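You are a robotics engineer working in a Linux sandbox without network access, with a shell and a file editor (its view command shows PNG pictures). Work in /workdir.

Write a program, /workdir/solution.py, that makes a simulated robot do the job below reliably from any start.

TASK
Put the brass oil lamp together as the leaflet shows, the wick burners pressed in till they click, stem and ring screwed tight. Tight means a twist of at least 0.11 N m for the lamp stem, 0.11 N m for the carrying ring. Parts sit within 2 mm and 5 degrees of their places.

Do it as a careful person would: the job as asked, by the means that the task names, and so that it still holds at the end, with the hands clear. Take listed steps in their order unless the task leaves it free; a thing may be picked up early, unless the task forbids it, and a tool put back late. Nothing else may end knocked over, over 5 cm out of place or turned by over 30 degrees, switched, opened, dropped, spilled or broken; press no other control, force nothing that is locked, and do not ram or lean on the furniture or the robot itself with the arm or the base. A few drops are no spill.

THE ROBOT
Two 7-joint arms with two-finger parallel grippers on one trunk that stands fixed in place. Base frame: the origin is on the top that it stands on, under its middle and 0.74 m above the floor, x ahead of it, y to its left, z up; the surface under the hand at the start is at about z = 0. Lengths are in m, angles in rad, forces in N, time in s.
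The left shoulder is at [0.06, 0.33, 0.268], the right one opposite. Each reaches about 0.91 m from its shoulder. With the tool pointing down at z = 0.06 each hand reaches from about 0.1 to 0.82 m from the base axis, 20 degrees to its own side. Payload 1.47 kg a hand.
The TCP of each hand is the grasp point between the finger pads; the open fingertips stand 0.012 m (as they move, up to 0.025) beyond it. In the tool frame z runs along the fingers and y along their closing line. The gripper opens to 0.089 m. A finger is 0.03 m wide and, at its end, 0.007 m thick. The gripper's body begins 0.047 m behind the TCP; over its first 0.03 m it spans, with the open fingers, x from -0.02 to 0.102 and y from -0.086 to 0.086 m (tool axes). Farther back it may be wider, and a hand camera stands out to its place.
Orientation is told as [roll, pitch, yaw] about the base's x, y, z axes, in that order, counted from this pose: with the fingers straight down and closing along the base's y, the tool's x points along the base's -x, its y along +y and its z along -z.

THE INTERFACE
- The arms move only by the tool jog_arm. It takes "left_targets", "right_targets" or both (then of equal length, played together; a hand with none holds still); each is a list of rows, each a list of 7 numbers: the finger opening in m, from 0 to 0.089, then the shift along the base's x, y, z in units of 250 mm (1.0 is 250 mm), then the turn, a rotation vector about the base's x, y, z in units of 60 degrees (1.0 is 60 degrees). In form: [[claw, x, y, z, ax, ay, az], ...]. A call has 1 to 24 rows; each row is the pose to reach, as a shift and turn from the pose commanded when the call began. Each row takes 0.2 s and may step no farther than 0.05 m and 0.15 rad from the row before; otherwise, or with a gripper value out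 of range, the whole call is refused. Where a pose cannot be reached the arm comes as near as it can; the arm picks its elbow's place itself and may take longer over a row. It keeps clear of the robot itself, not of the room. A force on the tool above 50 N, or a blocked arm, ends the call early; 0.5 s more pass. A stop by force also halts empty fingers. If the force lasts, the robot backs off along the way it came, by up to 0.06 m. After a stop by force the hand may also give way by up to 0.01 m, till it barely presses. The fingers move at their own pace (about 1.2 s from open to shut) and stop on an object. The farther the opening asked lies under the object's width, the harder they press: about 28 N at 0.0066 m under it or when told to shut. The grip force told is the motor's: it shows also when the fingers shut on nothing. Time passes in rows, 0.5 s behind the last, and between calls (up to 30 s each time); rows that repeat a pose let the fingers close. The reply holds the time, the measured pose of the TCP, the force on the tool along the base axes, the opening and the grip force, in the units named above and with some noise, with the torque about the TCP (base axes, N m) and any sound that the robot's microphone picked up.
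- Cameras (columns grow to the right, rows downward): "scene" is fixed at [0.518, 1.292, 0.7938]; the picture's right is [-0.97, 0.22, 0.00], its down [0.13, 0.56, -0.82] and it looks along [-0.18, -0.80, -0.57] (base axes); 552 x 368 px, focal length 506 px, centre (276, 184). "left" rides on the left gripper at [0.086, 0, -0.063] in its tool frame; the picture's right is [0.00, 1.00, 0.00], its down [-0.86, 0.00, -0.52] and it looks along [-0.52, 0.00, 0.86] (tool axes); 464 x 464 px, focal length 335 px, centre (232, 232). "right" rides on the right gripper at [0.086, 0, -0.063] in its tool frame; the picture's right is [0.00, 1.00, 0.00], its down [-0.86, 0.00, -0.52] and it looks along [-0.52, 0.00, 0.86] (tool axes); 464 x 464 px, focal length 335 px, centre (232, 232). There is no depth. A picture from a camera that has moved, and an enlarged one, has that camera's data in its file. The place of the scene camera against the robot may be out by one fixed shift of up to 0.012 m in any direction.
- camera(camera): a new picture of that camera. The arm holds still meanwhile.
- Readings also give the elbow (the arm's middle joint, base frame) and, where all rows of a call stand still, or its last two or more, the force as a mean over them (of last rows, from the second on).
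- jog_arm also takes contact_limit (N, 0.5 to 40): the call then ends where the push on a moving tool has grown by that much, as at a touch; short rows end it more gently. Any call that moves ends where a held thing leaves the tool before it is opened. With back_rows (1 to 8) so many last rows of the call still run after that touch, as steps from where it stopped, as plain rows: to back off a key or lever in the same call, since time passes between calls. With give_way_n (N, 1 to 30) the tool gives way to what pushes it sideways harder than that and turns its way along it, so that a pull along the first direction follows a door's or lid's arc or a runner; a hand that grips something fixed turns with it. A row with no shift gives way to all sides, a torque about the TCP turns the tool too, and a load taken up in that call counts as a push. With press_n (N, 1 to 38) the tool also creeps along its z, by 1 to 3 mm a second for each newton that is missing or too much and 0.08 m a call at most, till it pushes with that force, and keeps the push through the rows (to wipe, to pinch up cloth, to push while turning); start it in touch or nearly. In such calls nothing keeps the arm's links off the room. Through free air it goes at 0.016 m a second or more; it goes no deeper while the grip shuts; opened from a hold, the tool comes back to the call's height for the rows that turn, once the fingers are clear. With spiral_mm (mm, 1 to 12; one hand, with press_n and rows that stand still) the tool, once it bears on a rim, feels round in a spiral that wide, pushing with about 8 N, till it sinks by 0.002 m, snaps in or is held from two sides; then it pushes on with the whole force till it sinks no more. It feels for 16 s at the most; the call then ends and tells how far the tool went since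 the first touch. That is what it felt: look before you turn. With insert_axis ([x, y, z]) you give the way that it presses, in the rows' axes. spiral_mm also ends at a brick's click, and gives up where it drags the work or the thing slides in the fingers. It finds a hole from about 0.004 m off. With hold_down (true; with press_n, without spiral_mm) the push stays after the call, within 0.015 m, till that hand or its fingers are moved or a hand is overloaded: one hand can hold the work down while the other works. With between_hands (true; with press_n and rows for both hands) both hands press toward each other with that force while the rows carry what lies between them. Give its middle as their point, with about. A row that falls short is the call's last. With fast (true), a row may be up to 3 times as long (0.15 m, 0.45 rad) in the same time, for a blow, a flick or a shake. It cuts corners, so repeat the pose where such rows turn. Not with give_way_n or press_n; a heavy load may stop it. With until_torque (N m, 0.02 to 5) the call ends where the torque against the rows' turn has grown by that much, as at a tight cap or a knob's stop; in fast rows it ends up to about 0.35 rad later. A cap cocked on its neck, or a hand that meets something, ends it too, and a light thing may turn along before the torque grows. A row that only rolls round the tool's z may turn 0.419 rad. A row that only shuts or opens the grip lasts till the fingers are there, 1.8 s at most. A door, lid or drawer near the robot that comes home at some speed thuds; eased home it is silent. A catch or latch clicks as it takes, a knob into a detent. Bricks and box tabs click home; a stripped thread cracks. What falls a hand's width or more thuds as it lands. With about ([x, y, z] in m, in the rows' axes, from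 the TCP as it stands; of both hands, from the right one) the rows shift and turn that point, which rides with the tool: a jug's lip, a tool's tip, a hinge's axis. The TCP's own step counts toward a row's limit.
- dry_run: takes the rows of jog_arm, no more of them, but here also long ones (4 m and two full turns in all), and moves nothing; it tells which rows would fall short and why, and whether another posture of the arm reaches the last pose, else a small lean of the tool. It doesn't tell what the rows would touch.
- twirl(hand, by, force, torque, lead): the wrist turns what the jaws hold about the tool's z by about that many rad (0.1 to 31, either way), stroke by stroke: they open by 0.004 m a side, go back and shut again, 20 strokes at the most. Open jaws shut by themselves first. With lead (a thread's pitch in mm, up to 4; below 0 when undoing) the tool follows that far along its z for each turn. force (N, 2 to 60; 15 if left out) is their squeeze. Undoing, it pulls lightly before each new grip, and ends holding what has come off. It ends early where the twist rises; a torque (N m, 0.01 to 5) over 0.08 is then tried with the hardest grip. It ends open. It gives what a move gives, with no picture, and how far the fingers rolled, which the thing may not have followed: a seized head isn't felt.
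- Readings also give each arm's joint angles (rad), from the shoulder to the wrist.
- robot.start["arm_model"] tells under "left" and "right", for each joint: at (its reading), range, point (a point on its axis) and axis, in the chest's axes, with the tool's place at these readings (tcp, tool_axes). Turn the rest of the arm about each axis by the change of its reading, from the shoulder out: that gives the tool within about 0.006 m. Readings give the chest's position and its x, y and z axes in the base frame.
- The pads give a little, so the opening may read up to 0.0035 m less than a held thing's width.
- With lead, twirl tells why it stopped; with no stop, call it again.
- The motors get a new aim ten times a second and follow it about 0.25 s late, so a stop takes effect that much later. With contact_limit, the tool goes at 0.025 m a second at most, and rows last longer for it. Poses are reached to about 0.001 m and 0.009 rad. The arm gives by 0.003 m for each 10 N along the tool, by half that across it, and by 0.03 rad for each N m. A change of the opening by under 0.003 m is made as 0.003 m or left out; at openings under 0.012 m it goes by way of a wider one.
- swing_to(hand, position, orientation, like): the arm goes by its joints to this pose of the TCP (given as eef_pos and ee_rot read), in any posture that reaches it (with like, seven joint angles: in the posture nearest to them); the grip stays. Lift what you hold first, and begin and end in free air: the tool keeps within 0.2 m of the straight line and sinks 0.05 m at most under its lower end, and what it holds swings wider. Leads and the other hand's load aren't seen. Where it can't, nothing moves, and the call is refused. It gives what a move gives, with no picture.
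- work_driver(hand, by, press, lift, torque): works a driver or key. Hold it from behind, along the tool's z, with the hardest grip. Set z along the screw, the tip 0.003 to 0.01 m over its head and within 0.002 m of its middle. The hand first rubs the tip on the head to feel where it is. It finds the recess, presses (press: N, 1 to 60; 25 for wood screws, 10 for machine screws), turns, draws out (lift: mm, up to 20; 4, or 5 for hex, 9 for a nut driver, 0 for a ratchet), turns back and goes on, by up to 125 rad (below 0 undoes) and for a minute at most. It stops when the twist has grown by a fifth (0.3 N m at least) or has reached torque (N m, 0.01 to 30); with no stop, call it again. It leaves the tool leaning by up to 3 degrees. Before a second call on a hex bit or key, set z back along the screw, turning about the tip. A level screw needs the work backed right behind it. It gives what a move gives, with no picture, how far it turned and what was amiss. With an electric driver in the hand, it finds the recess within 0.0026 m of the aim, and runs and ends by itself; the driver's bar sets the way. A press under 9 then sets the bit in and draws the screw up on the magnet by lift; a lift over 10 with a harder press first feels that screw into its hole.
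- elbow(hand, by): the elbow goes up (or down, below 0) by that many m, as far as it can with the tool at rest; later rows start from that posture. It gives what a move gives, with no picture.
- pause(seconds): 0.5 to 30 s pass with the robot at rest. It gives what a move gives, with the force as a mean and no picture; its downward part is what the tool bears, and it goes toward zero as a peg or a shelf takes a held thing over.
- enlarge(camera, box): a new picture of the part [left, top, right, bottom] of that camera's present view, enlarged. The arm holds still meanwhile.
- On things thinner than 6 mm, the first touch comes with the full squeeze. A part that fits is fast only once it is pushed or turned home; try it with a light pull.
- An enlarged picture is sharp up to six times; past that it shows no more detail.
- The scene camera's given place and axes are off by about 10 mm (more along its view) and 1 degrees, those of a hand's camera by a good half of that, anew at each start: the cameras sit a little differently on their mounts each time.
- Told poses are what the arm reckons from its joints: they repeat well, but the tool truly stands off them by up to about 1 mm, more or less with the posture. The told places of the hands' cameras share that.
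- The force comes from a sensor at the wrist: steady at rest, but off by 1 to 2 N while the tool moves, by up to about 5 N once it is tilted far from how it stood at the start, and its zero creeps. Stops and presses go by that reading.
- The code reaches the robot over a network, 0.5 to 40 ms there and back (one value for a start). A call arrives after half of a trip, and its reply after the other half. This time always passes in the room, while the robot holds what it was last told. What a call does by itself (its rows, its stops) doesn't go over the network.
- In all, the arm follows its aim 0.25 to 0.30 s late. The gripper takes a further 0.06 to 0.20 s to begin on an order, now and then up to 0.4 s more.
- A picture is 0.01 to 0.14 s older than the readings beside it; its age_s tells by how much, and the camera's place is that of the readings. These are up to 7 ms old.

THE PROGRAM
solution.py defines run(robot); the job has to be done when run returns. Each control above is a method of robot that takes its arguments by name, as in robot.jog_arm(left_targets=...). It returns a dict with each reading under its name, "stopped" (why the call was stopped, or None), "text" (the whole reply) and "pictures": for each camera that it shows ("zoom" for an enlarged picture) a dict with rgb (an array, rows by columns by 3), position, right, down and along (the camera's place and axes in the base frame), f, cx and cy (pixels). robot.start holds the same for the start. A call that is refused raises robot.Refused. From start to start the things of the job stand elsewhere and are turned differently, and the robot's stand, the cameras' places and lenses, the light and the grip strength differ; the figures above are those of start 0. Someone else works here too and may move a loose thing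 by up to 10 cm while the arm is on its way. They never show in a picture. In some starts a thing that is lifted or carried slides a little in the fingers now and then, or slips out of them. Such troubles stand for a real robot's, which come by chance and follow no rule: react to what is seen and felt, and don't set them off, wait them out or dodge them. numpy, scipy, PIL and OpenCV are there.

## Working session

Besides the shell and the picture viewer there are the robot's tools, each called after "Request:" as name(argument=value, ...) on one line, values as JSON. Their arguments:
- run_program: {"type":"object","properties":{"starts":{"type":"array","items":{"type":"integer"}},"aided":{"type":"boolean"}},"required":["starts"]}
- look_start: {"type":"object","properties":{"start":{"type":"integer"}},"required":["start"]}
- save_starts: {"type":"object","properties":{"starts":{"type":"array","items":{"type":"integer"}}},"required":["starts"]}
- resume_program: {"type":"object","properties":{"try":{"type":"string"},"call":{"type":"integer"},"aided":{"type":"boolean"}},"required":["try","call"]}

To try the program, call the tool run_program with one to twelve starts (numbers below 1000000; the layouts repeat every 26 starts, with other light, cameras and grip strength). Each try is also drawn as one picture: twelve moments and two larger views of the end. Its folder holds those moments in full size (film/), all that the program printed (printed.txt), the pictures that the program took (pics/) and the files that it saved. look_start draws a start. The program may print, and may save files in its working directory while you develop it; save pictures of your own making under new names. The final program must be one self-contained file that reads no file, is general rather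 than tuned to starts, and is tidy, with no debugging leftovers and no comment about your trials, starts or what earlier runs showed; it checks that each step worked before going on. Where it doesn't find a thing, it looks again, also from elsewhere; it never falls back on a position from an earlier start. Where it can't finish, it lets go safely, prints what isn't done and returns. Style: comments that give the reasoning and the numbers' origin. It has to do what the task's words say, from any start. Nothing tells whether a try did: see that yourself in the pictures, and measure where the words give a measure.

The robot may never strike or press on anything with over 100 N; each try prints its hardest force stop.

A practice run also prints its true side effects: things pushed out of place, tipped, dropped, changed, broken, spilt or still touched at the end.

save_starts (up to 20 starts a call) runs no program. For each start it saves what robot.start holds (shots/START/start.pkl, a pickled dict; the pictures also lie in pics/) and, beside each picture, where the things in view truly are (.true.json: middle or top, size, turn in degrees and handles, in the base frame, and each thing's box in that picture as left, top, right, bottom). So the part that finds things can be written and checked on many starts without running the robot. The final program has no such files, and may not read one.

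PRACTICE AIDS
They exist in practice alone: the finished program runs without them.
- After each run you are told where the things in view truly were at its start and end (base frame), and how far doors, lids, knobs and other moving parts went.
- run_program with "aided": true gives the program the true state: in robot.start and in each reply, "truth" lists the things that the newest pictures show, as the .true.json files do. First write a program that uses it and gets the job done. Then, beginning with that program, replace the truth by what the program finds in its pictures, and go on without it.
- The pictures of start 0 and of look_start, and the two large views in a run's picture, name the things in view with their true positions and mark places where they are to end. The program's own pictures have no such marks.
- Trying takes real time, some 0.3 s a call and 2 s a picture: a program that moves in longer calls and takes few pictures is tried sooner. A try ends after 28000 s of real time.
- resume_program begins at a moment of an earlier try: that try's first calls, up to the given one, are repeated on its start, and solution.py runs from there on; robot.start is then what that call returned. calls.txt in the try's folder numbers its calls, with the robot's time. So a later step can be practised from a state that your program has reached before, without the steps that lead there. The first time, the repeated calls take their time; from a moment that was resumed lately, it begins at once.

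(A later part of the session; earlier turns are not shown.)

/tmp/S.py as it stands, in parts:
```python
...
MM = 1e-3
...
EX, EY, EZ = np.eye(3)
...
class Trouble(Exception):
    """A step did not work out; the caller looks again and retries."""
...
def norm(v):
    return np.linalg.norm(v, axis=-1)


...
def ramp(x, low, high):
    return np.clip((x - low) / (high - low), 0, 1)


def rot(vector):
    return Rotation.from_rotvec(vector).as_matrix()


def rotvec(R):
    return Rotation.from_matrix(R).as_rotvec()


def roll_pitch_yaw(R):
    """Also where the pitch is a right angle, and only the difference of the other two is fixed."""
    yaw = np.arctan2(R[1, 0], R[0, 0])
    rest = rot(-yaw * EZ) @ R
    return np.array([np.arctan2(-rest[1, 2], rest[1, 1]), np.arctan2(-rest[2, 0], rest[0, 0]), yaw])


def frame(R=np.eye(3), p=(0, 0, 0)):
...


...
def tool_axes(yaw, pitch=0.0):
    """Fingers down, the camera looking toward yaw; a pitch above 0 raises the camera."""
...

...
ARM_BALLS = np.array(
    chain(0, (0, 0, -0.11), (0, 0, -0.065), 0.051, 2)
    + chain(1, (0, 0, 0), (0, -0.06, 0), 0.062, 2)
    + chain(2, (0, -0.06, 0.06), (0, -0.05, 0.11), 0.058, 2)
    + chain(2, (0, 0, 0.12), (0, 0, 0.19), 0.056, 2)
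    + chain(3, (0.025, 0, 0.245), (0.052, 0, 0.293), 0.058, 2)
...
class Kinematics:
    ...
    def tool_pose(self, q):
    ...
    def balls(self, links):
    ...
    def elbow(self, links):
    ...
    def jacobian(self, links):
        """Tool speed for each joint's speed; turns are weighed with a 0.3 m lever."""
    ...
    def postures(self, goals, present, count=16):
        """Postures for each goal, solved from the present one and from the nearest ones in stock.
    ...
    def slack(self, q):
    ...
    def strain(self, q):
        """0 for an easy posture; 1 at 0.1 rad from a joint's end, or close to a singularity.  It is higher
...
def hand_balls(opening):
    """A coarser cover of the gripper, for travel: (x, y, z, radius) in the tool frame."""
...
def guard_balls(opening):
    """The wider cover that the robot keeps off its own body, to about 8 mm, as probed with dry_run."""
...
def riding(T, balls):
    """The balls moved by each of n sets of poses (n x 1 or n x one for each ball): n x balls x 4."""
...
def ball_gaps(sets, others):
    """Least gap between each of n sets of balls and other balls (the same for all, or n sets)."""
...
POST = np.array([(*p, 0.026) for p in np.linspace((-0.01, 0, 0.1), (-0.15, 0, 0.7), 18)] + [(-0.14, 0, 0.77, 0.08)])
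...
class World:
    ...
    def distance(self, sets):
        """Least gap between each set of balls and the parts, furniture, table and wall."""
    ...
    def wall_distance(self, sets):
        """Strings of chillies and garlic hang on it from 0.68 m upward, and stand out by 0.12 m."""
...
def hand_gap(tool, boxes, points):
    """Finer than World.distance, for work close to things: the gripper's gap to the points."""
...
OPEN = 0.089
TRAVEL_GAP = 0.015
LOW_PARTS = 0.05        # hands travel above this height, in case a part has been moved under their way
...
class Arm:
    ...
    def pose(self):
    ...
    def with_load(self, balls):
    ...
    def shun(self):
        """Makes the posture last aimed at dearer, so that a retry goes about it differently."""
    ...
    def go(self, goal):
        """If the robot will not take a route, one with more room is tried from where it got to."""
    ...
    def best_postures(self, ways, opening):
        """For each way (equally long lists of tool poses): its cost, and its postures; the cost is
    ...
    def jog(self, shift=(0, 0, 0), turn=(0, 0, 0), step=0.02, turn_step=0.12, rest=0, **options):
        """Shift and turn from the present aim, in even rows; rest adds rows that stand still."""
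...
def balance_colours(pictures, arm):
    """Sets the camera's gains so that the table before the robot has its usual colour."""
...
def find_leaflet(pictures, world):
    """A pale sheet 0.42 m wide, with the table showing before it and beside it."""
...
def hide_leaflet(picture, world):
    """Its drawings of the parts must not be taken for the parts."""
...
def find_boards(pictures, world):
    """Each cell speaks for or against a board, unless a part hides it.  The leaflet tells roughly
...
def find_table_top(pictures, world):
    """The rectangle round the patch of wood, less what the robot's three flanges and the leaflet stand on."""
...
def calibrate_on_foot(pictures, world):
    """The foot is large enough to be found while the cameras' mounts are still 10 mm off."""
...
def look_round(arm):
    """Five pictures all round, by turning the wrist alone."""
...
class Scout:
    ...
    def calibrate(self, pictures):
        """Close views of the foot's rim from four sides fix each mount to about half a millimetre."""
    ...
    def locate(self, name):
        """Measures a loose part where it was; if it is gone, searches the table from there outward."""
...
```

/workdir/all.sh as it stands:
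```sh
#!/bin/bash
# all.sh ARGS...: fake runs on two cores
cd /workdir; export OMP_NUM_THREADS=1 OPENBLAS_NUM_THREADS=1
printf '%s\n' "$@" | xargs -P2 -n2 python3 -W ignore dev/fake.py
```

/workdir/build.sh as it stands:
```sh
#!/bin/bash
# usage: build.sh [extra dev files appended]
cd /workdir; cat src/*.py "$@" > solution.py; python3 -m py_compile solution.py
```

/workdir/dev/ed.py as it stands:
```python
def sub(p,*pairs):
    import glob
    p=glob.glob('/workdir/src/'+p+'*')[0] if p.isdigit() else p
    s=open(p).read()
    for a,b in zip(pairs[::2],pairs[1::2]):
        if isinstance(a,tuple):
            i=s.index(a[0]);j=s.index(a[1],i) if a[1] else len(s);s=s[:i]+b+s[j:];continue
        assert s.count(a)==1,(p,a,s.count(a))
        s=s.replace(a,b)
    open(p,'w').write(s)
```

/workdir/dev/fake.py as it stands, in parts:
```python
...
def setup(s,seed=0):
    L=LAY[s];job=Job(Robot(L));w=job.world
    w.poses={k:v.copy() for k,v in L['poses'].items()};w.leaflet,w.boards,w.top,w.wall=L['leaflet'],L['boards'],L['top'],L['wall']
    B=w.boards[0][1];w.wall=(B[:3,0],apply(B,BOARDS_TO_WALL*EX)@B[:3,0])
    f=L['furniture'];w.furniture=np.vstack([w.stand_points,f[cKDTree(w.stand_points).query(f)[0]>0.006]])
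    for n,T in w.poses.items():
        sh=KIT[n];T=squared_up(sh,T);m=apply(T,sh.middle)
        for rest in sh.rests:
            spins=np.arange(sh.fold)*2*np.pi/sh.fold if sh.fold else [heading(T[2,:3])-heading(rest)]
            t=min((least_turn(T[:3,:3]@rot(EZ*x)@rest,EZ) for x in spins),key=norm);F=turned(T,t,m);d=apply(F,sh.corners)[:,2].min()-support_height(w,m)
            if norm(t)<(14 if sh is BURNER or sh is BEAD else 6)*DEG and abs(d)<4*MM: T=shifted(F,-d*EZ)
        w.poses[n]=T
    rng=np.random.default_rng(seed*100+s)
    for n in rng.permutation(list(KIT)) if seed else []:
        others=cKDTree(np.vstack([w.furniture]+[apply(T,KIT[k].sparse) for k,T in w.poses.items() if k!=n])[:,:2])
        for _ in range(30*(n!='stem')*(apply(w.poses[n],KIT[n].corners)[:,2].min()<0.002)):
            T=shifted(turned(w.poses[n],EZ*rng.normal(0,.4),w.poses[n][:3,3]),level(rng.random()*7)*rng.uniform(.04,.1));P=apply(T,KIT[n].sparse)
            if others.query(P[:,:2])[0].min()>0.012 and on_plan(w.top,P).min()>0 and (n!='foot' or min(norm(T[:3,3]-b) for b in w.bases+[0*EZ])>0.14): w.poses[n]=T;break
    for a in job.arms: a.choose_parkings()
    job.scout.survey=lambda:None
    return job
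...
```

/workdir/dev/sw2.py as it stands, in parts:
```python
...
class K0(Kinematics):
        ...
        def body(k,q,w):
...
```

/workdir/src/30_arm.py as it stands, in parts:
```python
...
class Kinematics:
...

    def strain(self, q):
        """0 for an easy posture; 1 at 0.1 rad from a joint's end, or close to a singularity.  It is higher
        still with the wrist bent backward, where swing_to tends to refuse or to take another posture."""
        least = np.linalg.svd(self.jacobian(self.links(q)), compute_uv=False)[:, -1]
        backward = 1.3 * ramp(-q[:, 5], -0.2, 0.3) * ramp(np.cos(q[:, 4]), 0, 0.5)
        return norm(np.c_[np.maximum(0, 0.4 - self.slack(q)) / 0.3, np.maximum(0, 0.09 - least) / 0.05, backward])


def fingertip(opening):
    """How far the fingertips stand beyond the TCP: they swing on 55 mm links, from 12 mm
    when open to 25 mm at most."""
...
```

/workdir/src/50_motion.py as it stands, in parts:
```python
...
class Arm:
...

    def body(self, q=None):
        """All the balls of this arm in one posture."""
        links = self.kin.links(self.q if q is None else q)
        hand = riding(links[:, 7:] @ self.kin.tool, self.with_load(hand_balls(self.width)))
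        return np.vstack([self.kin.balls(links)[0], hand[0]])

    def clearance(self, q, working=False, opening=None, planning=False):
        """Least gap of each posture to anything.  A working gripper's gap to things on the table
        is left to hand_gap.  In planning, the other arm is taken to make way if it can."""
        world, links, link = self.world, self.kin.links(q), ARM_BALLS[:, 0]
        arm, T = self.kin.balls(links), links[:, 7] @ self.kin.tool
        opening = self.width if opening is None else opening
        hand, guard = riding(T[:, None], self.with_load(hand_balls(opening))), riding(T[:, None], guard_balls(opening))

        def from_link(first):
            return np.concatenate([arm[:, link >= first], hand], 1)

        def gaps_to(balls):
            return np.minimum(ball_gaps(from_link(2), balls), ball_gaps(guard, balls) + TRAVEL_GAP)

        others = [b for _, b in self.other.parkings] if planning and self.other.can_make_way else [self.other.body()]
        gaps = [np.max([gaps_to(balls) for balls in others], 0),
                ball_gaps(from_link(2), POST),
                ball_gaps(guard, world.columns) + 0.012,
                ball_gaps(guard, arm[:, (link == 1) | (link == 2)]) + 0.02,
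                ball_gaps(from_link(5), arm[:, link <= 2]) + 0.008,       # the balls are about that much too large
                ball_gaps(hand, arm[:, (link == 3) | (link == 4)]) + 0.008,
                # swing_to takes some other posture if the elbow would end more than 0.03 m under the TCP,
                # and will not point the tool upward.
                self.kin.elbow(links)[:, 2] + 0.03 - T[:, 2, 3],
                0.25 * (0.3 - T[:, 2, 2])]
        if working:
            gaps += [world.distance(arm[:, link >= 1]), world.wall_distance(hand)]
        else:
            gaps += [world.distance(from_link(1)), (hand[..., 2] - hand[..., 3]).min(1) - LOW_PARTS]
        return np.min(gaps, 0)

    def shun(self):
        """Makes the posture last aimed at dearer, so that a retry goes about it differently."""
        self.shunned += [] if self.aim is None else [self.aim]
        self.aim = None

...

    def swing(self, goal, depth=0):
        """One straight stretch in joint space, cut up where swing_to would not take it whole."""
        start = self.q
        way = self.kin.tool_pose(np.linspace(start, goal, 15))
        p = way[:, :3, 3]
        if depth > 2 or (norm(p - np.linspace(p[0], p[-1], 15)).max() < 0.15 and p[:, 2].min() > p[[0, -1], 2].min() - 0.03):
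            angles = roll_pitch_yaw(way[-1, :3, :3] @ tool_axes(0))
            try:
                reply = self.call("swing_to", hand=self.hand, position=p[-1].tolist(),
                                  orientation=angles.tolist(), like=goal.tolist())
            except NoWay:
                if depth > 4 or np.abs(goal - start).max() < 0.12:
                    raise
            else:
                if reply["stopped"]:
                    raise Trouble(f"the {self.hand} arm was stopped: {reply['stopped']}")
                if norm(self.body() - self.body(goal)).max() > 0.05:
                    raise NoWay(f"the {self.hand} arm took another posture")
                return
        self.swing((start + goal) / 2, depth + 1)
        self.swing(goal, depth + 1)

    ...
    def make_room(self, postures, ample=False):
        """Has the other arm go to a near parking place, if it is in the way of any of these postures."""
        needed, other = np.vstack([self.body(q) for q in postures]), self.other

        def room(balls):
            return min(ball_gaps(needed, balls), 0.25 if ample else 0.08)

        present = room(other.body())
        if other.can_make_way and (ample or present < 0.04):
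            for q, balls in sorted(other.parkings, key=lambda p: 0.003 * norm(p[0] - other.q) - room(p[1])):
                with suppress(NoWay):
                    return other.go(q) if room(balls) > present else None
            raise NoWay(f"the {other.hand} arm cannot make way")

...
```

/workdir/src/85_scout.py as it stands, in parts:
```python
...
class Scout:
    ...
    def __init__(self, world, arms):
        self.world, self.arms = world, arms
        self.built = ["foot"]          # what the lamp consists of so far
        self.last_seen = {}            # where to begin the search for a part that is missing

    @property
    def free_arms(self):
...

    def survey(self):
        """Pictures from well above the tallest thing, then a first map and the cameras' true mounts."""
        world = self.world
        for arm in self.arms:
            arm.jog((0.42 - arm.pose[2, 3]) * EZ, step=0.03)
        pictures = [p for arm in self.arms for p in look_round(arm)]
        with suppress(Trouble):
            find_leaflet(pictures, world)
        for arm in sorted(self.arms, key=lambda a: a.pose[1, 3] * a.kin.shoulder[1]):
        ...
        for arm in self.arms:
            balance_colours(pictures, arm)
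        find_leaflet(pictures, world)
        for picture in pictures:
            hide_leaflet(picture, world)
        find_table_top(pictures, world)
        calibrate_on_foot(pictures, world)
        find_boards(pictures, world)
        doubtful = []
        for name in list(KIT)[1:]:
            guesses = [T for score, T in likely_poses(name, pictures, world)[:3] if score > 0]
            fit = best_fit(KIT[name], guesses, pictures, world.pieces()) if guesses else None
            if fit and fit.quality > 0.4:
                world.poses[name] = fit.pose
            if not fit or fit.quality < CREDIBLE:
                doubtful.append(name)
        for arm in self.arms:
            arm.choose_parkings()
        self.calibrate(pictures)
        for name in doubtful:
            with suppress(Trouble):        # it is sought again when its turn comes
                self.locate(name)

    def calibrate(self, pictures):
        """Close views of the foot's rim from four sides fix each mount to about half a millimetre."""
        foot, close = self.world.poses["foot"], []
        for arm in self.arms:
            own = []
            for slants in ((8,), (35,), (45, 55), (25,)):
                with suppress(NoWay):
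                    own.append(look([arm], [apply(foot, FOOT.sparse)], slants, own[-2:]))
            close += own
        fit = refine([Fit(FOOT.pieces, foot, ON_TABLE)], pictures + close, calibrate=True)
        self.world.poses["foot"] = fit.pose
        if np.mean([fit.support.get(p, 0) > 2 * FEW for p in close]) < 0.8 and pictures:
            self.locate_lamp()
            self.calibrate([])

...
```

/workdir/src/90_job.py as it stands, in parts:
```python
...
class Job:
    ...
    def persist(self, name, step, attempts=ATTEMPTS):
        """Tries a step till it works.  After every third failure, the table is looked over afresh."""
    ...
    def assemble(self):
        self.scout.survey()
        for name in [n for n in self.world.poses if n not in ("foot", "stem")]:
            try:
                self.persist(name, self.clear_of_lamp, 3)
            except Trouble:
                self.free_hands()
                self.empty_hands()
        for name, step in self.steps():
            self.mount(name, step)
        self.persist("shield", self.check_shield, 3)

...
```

```bash
cd /workdir && cat src/70_finding.py
```

```text
# ---------------------------------------------------------------- finding things on the table

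CELL = 4 * MM
PLAN_X, PLAN_Y = np.arange(-0.25, 0.95, CELL), np.arange(-0.85, 0.9, CELL)     # all that the arms reach
PLAN = grid(PLAN_X, PLAN_Y, [0]).reshape(len(PLAN_X), len(PLAN_Y), 3)

# Shares of a model's outline that lie on edges: a plain match, and the least that is believed.
SURE, CREDIBLE = 0.8, 0.7
FEW = 45        # outline points; a whole outline has some 200

# The two peg boards, fixed side by side along the wall: size, place along the wall, and pegs from
# the board's middle, with x toward the wall.
BOARDS = [((0.142, 0.190, 0.016), -0.242, [(0.019, 0.040), (0.027, -0.066)]),
          ((0.123, 0.160, 0.010), 0.242, [(0.024, -0.040), (-0.036, 0.047), (-0.036, -0.039), (0.024, 0.047)])]
BOARDS_TO_WALL = 0.43       # measured as 0.455 m, less a margin for their heading
PEG = skin(lathe("board", [(3.8, 0), (3.8, 14)], sides=8)[0][1], 3 * MM)


def balance_colours(pictures, arm):
    """Sets the camera's gains so that the table before the robot has its usual colour."""
    own = [p for p in pictures if p.arm is arm]
    table = grid(np.arange(0.1, 0.45, 0.01), np.arange(-0.3, 0.5, 0.01), [0])
    seen = [sample(p.rgb, p.project(table)[0])[p.sees(table) & (unit(p.told[:3, 3] - table)[:, 2] > 0.8)] for p in own]
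    red, yellow = np.median(chroma(np.vstack(seen)), axis=1)
    arm.white = np.exp(np.clip([0.185 - red, 0, yellow - 0.115], -0.2, 0.2)).astype(np.float32)
    for picture in own:
        picture.classify()


def from_above(pictures, material, height):
    """A material's map at one height, averaged over the pictures, and how many saw each cell."""
    total, count = np.zeros((2,) + PLAN.shape[:2], np.float32)
    for picture in pictures:
        uv, depth = picture.project(PLAN + height * EZ)
        steep = picture.told[2, 3] - height > 0.35 * depth
        seen = steep & (depth > 0.03) & (sample(picture.cover, np.round(uv)) > depth)
        total += seen * sample(picture.maps[material], uv) / 255
        count += seen
    return total / np.maximum(count, 1), count


def on_plan(image, points):
    return sample(image, (points[..., 1::-1] - PLAN[0, 0, 1::-1]) / CELL)


def best_placement(layers, yaws):
    """The pose on the table at which the weighted points of each layer (map, points, weight) sum highest."""
    best = (-np.inf, None)
    half = int(max(norm(points).max() for _, points, _ in layers) / CELL) + 2
    for yaw in yaws:
        score = 0
        for image, points, weight in layers:
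            kernel = np.zeros((2 * half + 1,) * 2, np.float32)
            cells = np.round(points @ rot(EZ * yaw).T / CELL).astype(int) + half
            np.add.at(kernel, (cells[:, 0], cells[:, 1]), weight / len(points))
            score = score + cv2.filter2D(image, -1, kernel, borderType=cv2.BORDER_CONSTANT)
        if score.max() > best[0]:
            best = (score.max(), frame(rot(EZ * yaw), PLAN.reshape(-1, 3)[score.argmax()]))
    return best


def leaflet_face(across, heights):
    """Points on the A3 leaflet, which leans back by 27 degrees from the middle of its lower edge."""
    points = grid([0], across, heights)
    return points + 0.51 * points[:, 2:] * EX


def find_leaflet(pictures, world):
    """A pale sheet 0.42 m wide, with the table showing before it and beside it."""
    layers = []
    for height in (0.012, 0.08):
        pale, wood = (from_above(pictures, material, height)[0] for material in ("pale", "wood"))
        face = leaflet_face(np.linspace(-0.2, 0.2, 60), [height])
        layers += [(pale - wood, face, 1), (wood - pale, leaflet_face([-0.235, -0.22, 0.22, 0.235], [height]), 0.6)]
        if height < 0.05:
            layers.append((wood - pale, face - 0.02 * EX, 1))
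    score, T = best_placement(layers, np.arange(0, 360, 3) * DEG)
    if score < 2:
        raise Trouble("the leaflet was not found")
    world.leaflet = T
    across = np.linspace(-0.215, 0.215, 50)
    stand = grid(np.linspace(0, 0.19, 20), across, [0.003])
    world.furniture = np.vstack([world.stand_points, apply(T, leaflet_face(across, np.linspace(0, 0.27, 36))), apply(T, stand)])
    world.wall = (T[:3, 0], apply(T, 0.2 * EX) @ T[:3, 0])


def hide_leaflet(picture, world):
    """Its drawings of the parts must not be taken for the parts."""
    if world.leaflet is not None:
        for y, z in grid(np.linspace(-0.215, 0.129, 5), (0, 0.09, 0.18)):
            patch = apply(world.leaflet, leaflet_face((y, y + 0.086), (z, z + 0.09)))
            picture.block(patch, max(picture.project(patch)[1].min() - 0.03, 0.02))


def find_boards(pictures, world):
    """Each cell speaks for or against a board, unless a part hides it.  The leaflet tells roughly
    how the wall runs."""
    board, seen = from_above(pictures, "board", 0.013)
    metal = sum(from_above(pictures, colour, 0.013)[0] for colour in ("brass", "dull copper"))
    evidence = np.float32((2 * ramp(board, 0.05, 0.35) * world.top - 1) * (seen > 0) * (1 - ramp(metal, 0.1, 0.4)))
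    tops = [grid(*(np.linspace(-s / 2, s / 2, int(s / 0.0015)) for s in size[:2]), [size[2]]) for size, _, _ in BOARDS]
    both = np.vstack([top + along * EY for top, (_, along, _) in zip(tops, BOARDS)])
    score, middle = best_placement([(evidence, both, 1)], heading(world.leaflet[:3, 0]) + np.arange(-30, 30, 0.5) * DEG)
    for top, (size, along, pegs) in zip(tops, BOARDS) if score > 0.2 else []:
        corners = grid(*((-s / 2, s / 2) for s in size[:2]), [size[2]])
        T = refine([Fit([("board", corners)], middle @ frame(p=along * EY), ON_TABLE)], pictures, (6, 4, 3)).pose
        world.boards.append((size, T))
        posts = [thinned(PEG, 2 * MM) + (x, y, size[2]) for x, y in pegs]
        world.furniture = np.vstack([world.furniture, apply(T, np.vstack([top] + posts))])
        world.wall = (middle[:3, 0], apply(middle, BOARDS_TO_WALL * EX) @ middle[:3, 0])


def support_height(world, point):
    return max([size[2] for size, T in world.boards
                if (np.abs(apply(inv(T), point)[:2]) < np.array(size[:2]) / 2).all()] + [0.0])


def find_table_top(pictures, world):
    """The rectangle round the patch of wood, less what the robot's three flanges and the leaflet stand on."""
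    wood = cv2.morphologyEx((from_above(pictures, "wood", 0)[0] > 0.6).astype(np.uint8), cv2.MORPH_OPEN, np.ones((7, 7)))
    labels = ndimage.label(wood)[0]
    top = np.zeros(wood.shape, np.uint8)
    flanges = np.min([norm(PLAN - middle) for middle in world.bases + [0]], 0) < 0.06
    cells = np.argwhere(flanges | (labels == np.bincount(labels[labels > 0]).argmax()))
    fill_hull(top, cv2.boxPoints(cv2.minAreaRect(np.float32(cells[:, ::-1]))), 1)
    top[flanges] = 0
    behind, across, _ = np.moveaxis(apply(inv(world.leaflet), PLAN), -1, 0)
    top[((behind > 0) & (np.abs(across) < 0.215)) | (PLAN @ world.wall[0] > world.wall[1] + 0.03)] = 0
    world.top = top


def coloured_spots(pictures, shape, top):
    """Places on the table where the pictures agree on the part's main colour, strongest first."""
    colour = "dull copper" if shape is BURNER else "blue" if shape is BEAD else "brass"
    strength = 0
    for height in (0.007,) if shape is BURNER else (0.008, 0.02, 0.033):
        share, count = from_above(pictures, colour, height)
        strength = np.maximum(strength, cv2.GaussianBlur(share * count / (count + 0.5), (0, 0), 1.2) * top)
    peaks = (strength == ndimage.maximum_filter(strength, 9)) & (strength > 0.12)
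    spots = []
    for spot in PLAN[peaks][np.argsort(-strength[peaks])]:
        if all(norm(spot - s) > max(0.02, 0.5 * min(shape.reach, 0.07)) for s in spots):
            spots.append(spot)
    return spots


def telling_views(pictures, point, count):
    """The sharpest pictures of a point, from differing directions."""
    round_it = point + grid(*[(-0.025, 0, 0.025)] * 2, [0])
    merit = {p: p.sees(round_it).mean() ** 3 * p.f / norm(p.told[:3, 3] - point) for p in pictures if p.sees(point)}
    chosen = []
    while merit and len(chosen) < count:
        chosen.append(max(merit, key=merit.get))
        ray = unit(chosen[-1].told[:3, 3] - point)
        merit = {p: m * min(1, 0.3 + 1.5 * norm(unit(p.told[:3, 3] - point) - ray))
                 for p, m in merit.items() if p is not chosen[-1]}
    return chosen


def likely_poses(name, pictures, world):
    """(score, pose) at each spot of the part's colour that no other part explains, best first."""
    shape, others = KIT[name], world.pieces([name])
    known = np.vstack([apply(T, KIT[n].sparse) for n, T in world.poses.items() if n != name] + [9 * EX])
    spots = [s for s in coloured_spots(pictures, shape, world.top) if norm(known[:, :2] - s[:2]).min() > 0.004]
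    guesses = []
    for spot in spots[:30 if shape is FOOT else 16]:
        views = telling_views(pictures, spot + 0.015 * EZ, 3)
        if views:
            guesses += match(shape, views, spot, min(0.8 * shape.reach, 0.045), others, shape.rests[:2])[:3]
    return sorted(guesses, key=lambda g: -g[0])


def best_fit(shape, poses, pictures, others):
    """A burner's outline is much the same either way round, so the colours inside it count too."""
    def merit(fit):
        colours = [p.shows(colour, points.mean(0)) for p in fit.support for colour, points in placed(shape.pieces, fit.pose)]
        return fit.quality + 0.3 * np.mean(colours or [0])

    return max((refine([Fit(shape.pieces, T, ANYHOW, others)], telling_views(pictures, apply(T, shape.middle), 5))
                for T in poses), key=merit)


def squared_up(shape, T):
    """Of the poses that look alike, the one with a level y axis, and the bead's z upward."""
    if shape.fold:
        return T
    axis = -T[:3, 2] if shape is BEAD and T[2, 2] < 0 else T[:3, 2]
    R = rot(EZ * heading(axis)) @ rot(EY * np.arccos(np.clip(axis[2], -1, 1)))
    return frame(R, apply(T, shape.middle) - R @ shape.middle)


def settle(shape, fit, pictures, world):
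    """Pictures from above tell height and tilt poorly.  So a part is taken to lie flat on the table
    or a board wherever that suits them as well as the free fit does."""
    T = squared_up(shape, fit.pose)
    middle, up = apply(T, shape.middle), T[2, :3]
    for rest in shape.rests:
        spins = np.arange(shape.fold) * 2 * np.pi / shape.fold if shape.fold else [heading(up) - heading(rest)]
        turn = min((least_turn(T[:3, :3] @ rot(EZ * spin) @ rest, EZ) for spin in spins), key=norm)
        flat = turned(T, turn, middle)
        drop = apply(flat, shape.corners)[:, 2].min() - support_height(world, middle)
        if norm(turn) < 25 * DEG and abs(drop) < 5 * MM:
            rested = refine([Fit(shape.pieces, shifted(flat, -drop * EZ), ON_TABLE, fit.others)], pictures)
            if rested.quality > fit.quality - 0.03:
                return rested
    fit.pose = T
    return fit


def recognise(name, guess, pictures, world):
    """The best fit near the guessed pose: as guessed or end for end, else lying as usual, else any way up."""
    shape, others = KIT[name], world.pieces([name])
    spot = apply(guess, shape.middle)
    best = best_fit(shape, [guess, turned(guess, np.pi * EZ, spot)], pictures, others)
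    for rests in (shape.rests, any_way_up(shape)):
        if best.quality < SURE:
            found = match(shape, pictures[-3:], spot, 0.6 * min(shape.reach, 0.05), others, rests)
            best = best_fit(shape, [best.pose] + [T for _, T in found[:6]], pictures, others)
    return settle(shape, best, pictures, world)


def calibrate_on_foot(pictures, world):
    """The foot is large enough to be found while the cameras' mounts are still 10 mm off."""
    score, T = max(likely_poses("foot", pictures, world), key=lambda g: g[0], default=(0, None))
    if score < 0.4:
        raise Trouble("the lamp foot was not found")
    fit = Fit(FOOT.pieces, frame(p=np.r_[T[:2, 3], 0]), ON_TABLE)
    world.poses["foot"] = refine([fit], pictures, (16, 12, 8, 5, 3, 2, 1.5), calibrate=True).pose
```

```bash
cd /workdir && cat > /tmp/e1.py <<'EOF'
exec(open('dev/ed.py').read())
sub('30',
'''    def strain(self, q):
        """0 for an easy posture; 1 at 0.1 rad from a joint's end, or close to a singularity.  It is higher
        still with the wrist bent backward, where swing_to tends to refuse or to take another posture."""
        least = np.linalg.svd(self.jacobian(self.links(q)), compute_uv=False)[:, -1]
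        backward = 1.3 * ramp(-q[:, 5], -0.2, 0.3) * ramp(np.cos(q[:, 4]), 0, 0.5)
        return norm(np.c_[np.maximum(0, 0.4 - self.slack(q)) / 0.3, np.maximum(0, 0.09 - least) / 0.05, backward])
''',
'''    def strain(self, q):
        """0 for an easy posture; 1 at 0.1 rad from a joint's end, or close to a singularity."""
        least = np.linalg.svd(self.jacobian(self.links(q)), compute_uv=False)[:, -1]
        return norm(np.c_[np.maximum(0, 0.4 - self.slack(q)) / 0.3, np.maximum(0, 0.09 - least) / 0.05, 1.3 * bent_back(q)])


def bent_back(q):
    """Up to 1 with the wrist bent backward, where swing_to tends to refuse or to take another posture."""
    return ramp(-q[:, 5], -0.2, 0.3) * ramp(np.cos(q[:, 4]), 0, 0.5)
''')
sub('50',
('    def body(self, q=None):','    def shun(self):'),
'''    def body(self, q=None):
        """All the balls of this arm in one posture.  The robot lets the other arm's links come 16 mm
        nearer to the gripper's guard than to the rest."""
        links = self.kin.links(self.q if q is None else q)
        hand = np.vstack([self.with_load(hand_balls(self.width)), guard_balls(self.width) - (0, 0, 0, 0.016)])
        return np.vstack([self.kin.balls(links)[0], riding(links[:, 7:] @ self.kin.tool, hand)[0]])

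    def gaps(self, q, working=False, opening=None, planning=False):
        """Least gaps of each posture: to what the robot itself avoids, and to the room.  A working gripper's
        gap to things on the table is left to hand_gap.  In planning, the other arm is taken to make way."""
        q = np.atleast_2d(q)
        world, links, link = self.world, self.kin.links(q), ARM_BALLS[:, 0]
        arm, T = self.kin.balls(links), links[:, 7] @ self.kin.tool
        opening = self.width if opening is None else opening
        hand, guard = riding(T[:, None], self.with_load(hand_balls(opening))), riding(T[:, None], guard_balls(opening))

        def from_link(first):
            return np.concatenate([arm[:, link >= first], hand], 1)

        def gaps_to(balls):
            moving = from_link(1)[:, 1:]       # the shoulder's own ball turns on the spot
            return np.minimum(ball_gaps(moving, balls) - 0.006, ball_gaps(guard, balls) + 0.015)

        # Each is offset so that the robot begins to refuse or to swerve at about TRAVEL_GAP.
        others = [b for _, b in self.other.parkings] if planning and self.other.can_make_way else [self.other.body()]
        own = [np.max([gaps_to(balls) for balls in others], 0),
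               ball_gaps(from_link(2), POST),
               ball_gaps(guard, world.columns) + 0.012,
               ball_gaps(guard, arm[:, (link == 1) | (link == 2)]) + 0.02,
               ball_gaps(arm[:, link >= 5], arm[:, link <= 2]) - 0.008,
               ball_gaps(hand, arm[:, link <= 4]) + 0.008]
        # swing_to takes some other posture if the elbow would end more than 0.03 m under the TCP,
        # and will not point the tool upward; these limits are scaled to count like gaps.
        room = [self.kin.elbow(links)[:, 2] + 0.03 - T[:, 2, 3], 0.25 * (0.3 - T[:, 2, 2]), 0.1 * (1.07 - bent_back(q))]
        if working:
            room += [world.distance(arm[:, link >= 1]), world.wall_distance(hand)]
        else:
            room += [world.distance(from_link(1)), (hand[..., 2] - hand[..., 3]).min(1) - LOW_PARTS]
        return np.min(own, 0), np.min(room, 0)

    def clearance(self, q, working=False, opening=None, planning=False):
        return np.minimum(*self.gaps(q, working, opening, planning))

''',
('    def swing(self, goal, depth=0):','            try:'),
'''    def is_plain(self, q):
        """Whether swing_to will keep to this straight stretch of postures.  It goes a way of its own, blind
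        to the room, where the tool would stray 0.2 m or sink 0.05 m, or the robot pass close by itself.
        With a load it also keeps the tool from swaying."""
        way = self.kin.tool_pose(q)
        p, R = way[:, :3, 3], way[:, :3, :3]
        stray, own = norm(p - np.linspace(p[0], p[-1], len(q))).max(), self.gaps(q)[0]
        sway = norm(rotvec(rot(rotvec(R[-1] @ R[0].T) / 2) @ R[0] @ R[len(q) // 2].T))
        return (stray < 0.02 and sway < 0.07 if self.load else stray < 0.15) \\
            and p[:, 2].min() > p[[0, -1], 2].min() - 0.03 and own.min() > min(2 * TRAVEL_GAP, *own[[0, -1]] - 2 * MM)

    def swing(self, goal, depth=0):
        """One straight stretch in joint space, cut up where swing_to would not take it whole."""
        start = self.q
        if depth > 2 or self.is_plain(np.linspace(start, goal, 21)):
            T = self.kin.tool_pose(goal)[0]
''',
'''position=p[-1].tolist(),
                                  orientation=angles.tolist(), like=goal.tolist())''',
'''position=T[:3, 3].tolist(), like=goal.tolist(),
                                  orientation=roll_pitch_yaw(T[:3, :3] @ tool_axes(0)).tolist())''',
'(ample or present < 0.04)','(ample or present < 0.035)')
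sub('85',
('    def survey(self):','        find_boards(pictures, world)'),
'''    def overview(self):
        """Pictures from well above the tallest thing, till they show the leaflet, the table and the foot.
        The second stations lie between the bases, where the arms hid the table; others follow if need be."""
        world = self.world
        for arm in self.arms:
            arm.jog((0.42 - arm.pose[2, 3]) * EZ, step=0.03)
        pictures = [p for arm in self.arms for p in look_round(arm)]
        with suppress(Trouble):
            find_leaflet(pictures, world)
        for spread in (0.48, 1.3, 0.9, 0.48):
            for arm in sorted(self.arms, key=lambda a: a.pose[1, 3] * a.kin.shoulder[1]):
                station = (0.27, spread * arm.kin.shoulder[1], 0.33)
                costs, q = arm.best_postures([[frame(tool_axes(yaw), station)] for yaw in (0, 3)], OPEN)
                with suppress(Trouble):
                    arm.go(q[costs.argmin(), 0] if np.isfinite(costs).any() else arm.q)
            pictures = pictures[-10:] + [p for arm in self.arms for p in look_round(arm)]
            for arm in self.arms:
                balance_colours(pictures, arm)
            with suppress(Trouble):
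                find_leaflet(pictures, world)
                for picture in pictures:
                    hide_leaflet(picture, world)
                find_table_top(pictures, world)
                calibrate_on_foot(pictures, world)
                return pictures
        raise Trouble("the leaflet or the lamp foot was not found")

    def survey(self):
        """Makes a first map of the table."""
        world = self.world
        pictures = self.first_pictures = self.overview()
''',
'''        doubtful = []
''','',
'                doubtful.append(name)','                self.doubtful.append(name)',
('        self.calibrate(pictures)\n','    def calibrate('),
'''
    def firm_up(self, name):
        """Makes sure of the cameras' mounts, and of the parts that the first pictures left in doubt."""
        self.calibrate(self.first_pictures)
        for name in self.doubtful:
            with suppress(Trouble):        # it is sought again when its turn comes
                self.locate(name)

''',
'''is missing
''','''is missing
        self.first_pictures, self.doubtful = [], []
''')
sub('85','def firm_up(self, name):','def firm_up(self):')
sub('90','''        self.scout.survey()
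''','''        self.scout.survey()
        self.persist("foot", lambda _: self.scout.firm_up(), 3)
''')
sub('dev/fake.py','job.scout.survey=lambda:None','job.scout.survey=job.scout.firm_up=lambda:None')
EOF
python3 /tmp/e1.py && cat dev/full.py && ./build.sh && python3 dev/undef.py; (time ./all.sh 21 20 22 15 2 1 16 0 12 9) 2>&1 | cut -c1-300
```

```text
_mount=Job.persist;_CK=[0]
def _lmount(self,name,step,*a):
    if _CK[0]!=_N[0]: _CK[0]=_N[0];checkpoint(self,'before '+step.__name__+' '+name)
    _mount(self,name,step,*a)
Job.persist=_lmount
_fh=Job.free_hands
def _lfh(self):
    _fh(self);checkpoint(self,'freed')
Job.free_hands=_lfh
run=guarded(run)
unused globals {'CUP_RADIUS', 'CUP_TOP', 'run'}
unused methods []
unused attrs set()
22 ok 46s sw195 [2044, 1, 7] burner 3 STAGE c3.2 l w14 p-15>-15 r0
21 ok 49s sw173 [1071, 0, 2] 
15 ok 50s sw179 [2664, 4, 1] !! lid: the right arm cannot go there
20 ok 52s sw216 [2114, 2, 0] ring STAGE c2.4 r w16 p-32>-32 r-0
2 ok 57s sw189 [4415, 6, 2] 
16 ok 58s sw187 [2731, 3, 2] ring STAGE c5.8 r w11 p-33>-33 r3
0 ok 84s sw205 [6179, 8, 8] !! burner 1: the right arm cannot go there; burner 1 c4.7 r w14 p0>-90 r0; burner 1 STAGE c1.9 r w14 p-7>-8 r0; burner 2 STAGE c2.5 r w33 p-0>-0 r0; burner 3 STAGE c1.0 r w14 p-0>0 r0; ring STAGE c3.7 l w16 p62>62 r0
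1 ok 91s sw288 [6290, 7, 0] burner 1 STAGE c3.0 r w14 p-23>-23 r0; burner 2 STAGE c2.9 l w33 p-15>-15 r0; burner 3 c5.9 l w14 p53>-38 r0; !! ring: no clear way for the right arm; ring c4.6 l w16 p-28>67 r0
12 ok 56s sw250 [4630, 3, 3] burner 3 STAGE c7.5 r w33 p52>52 r0
9 ok 57s sw204 [5217, 6, 7] burner 2 STAGE c2.0 l w14 p-7>-8 r0; !! burner 2: the left arm cannot make way

real	5m56.381s
user	9m29.757s
sys	0m25.875s
```

```bash
cd /workdir && grep -c "def is_plain\|def overview\|def firm_up" src/*.py | grep -v ":0"; (time ./all.sh 3 4 5 6 7 8 10 11 13 14 17 18 19 23 24 25) 2>&1 | cut -c1-260
```

```text
src/50_motion.py:1
src/85_scout.py:2
3 ok 46s sw158 [1074, 0, 10] burner 3 STAGE c1.1 r w14 p-0>0 r-0; ring c4.6 r w44 p13>-83 r0
5 ok 54s sw228 [699, 0, 2] burner 2 STAGE c1.2 r w14 p0>0 r0; burner 3 STAGE c1.8 r w14 p-8>-8 r0
4 ok 55s sw196 [1291, 0, 7] burner 2 c4.6 l w14 p-0>-90 r0; burner 3 STAGE c1.6 r w14 p-7>-8 r0; ring STAGE c4.9 r w16 p1>5 r-30
6 ok 47s sw148 [1037, 1, 8] burner 1 STAGE c3.0 r w14 p-23>-22 r-0; burner 3 c4.8 l w14 p60>-30 r0
10 ok 44s sw214 [1482, 0, 2] 
7 ok 51s sw166 [1539, 2, 2] 
11 ok 49s sw181 [5052, 7, 8] 
8 ok 45s sw192 [1487, 1, 1] burner 2 STAGE c2.8 l w33 p-7>-8 r0; !! burner 2: the right arm cannot make way
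13 ok 49s sw160 [523, 0, 2] burner 3 c5.0 l w14 p0>-90 r0
17 ok 48s sw200 [1793, 0, 7] 
14 ok 40s sw177 [1057, 0, 8] burner 3 c4.6 l w14 p-0>90 r0; ring STAGE c1.9 r w16 p-2>-2 r-0
18 ok 41s sw146 [796, 0, 9] burner 2 STAGE c1.1 r w14 p0>0 r0; ring c4.7 r w16 p-35>60 r-0
24 ok 36s sw155 [1803, 0, 17] ring c4.6 l w16 p62>-45 r6
19 ok 45s sw181 [885, 0, 7] ring c4.6 r w16 p45>-60 r13
25 ok 44s sw194 [997, 0, 7] burner 1 STAGE c3.6 r w33 p-23>-23 r0; ring c5.0 l w44 p-5>90 r0
23 ok 47s sw183 [2945, 3, 1] 

real	6m16.691s
user	11m49.124s
sys	0m26.759s
```

```bash
cd /workdir && ./build.sh dev/log.py dev/full.py && python3 -c "import ast;ast.parse(open('solution.py').read())"
```

```text
(no output)
```

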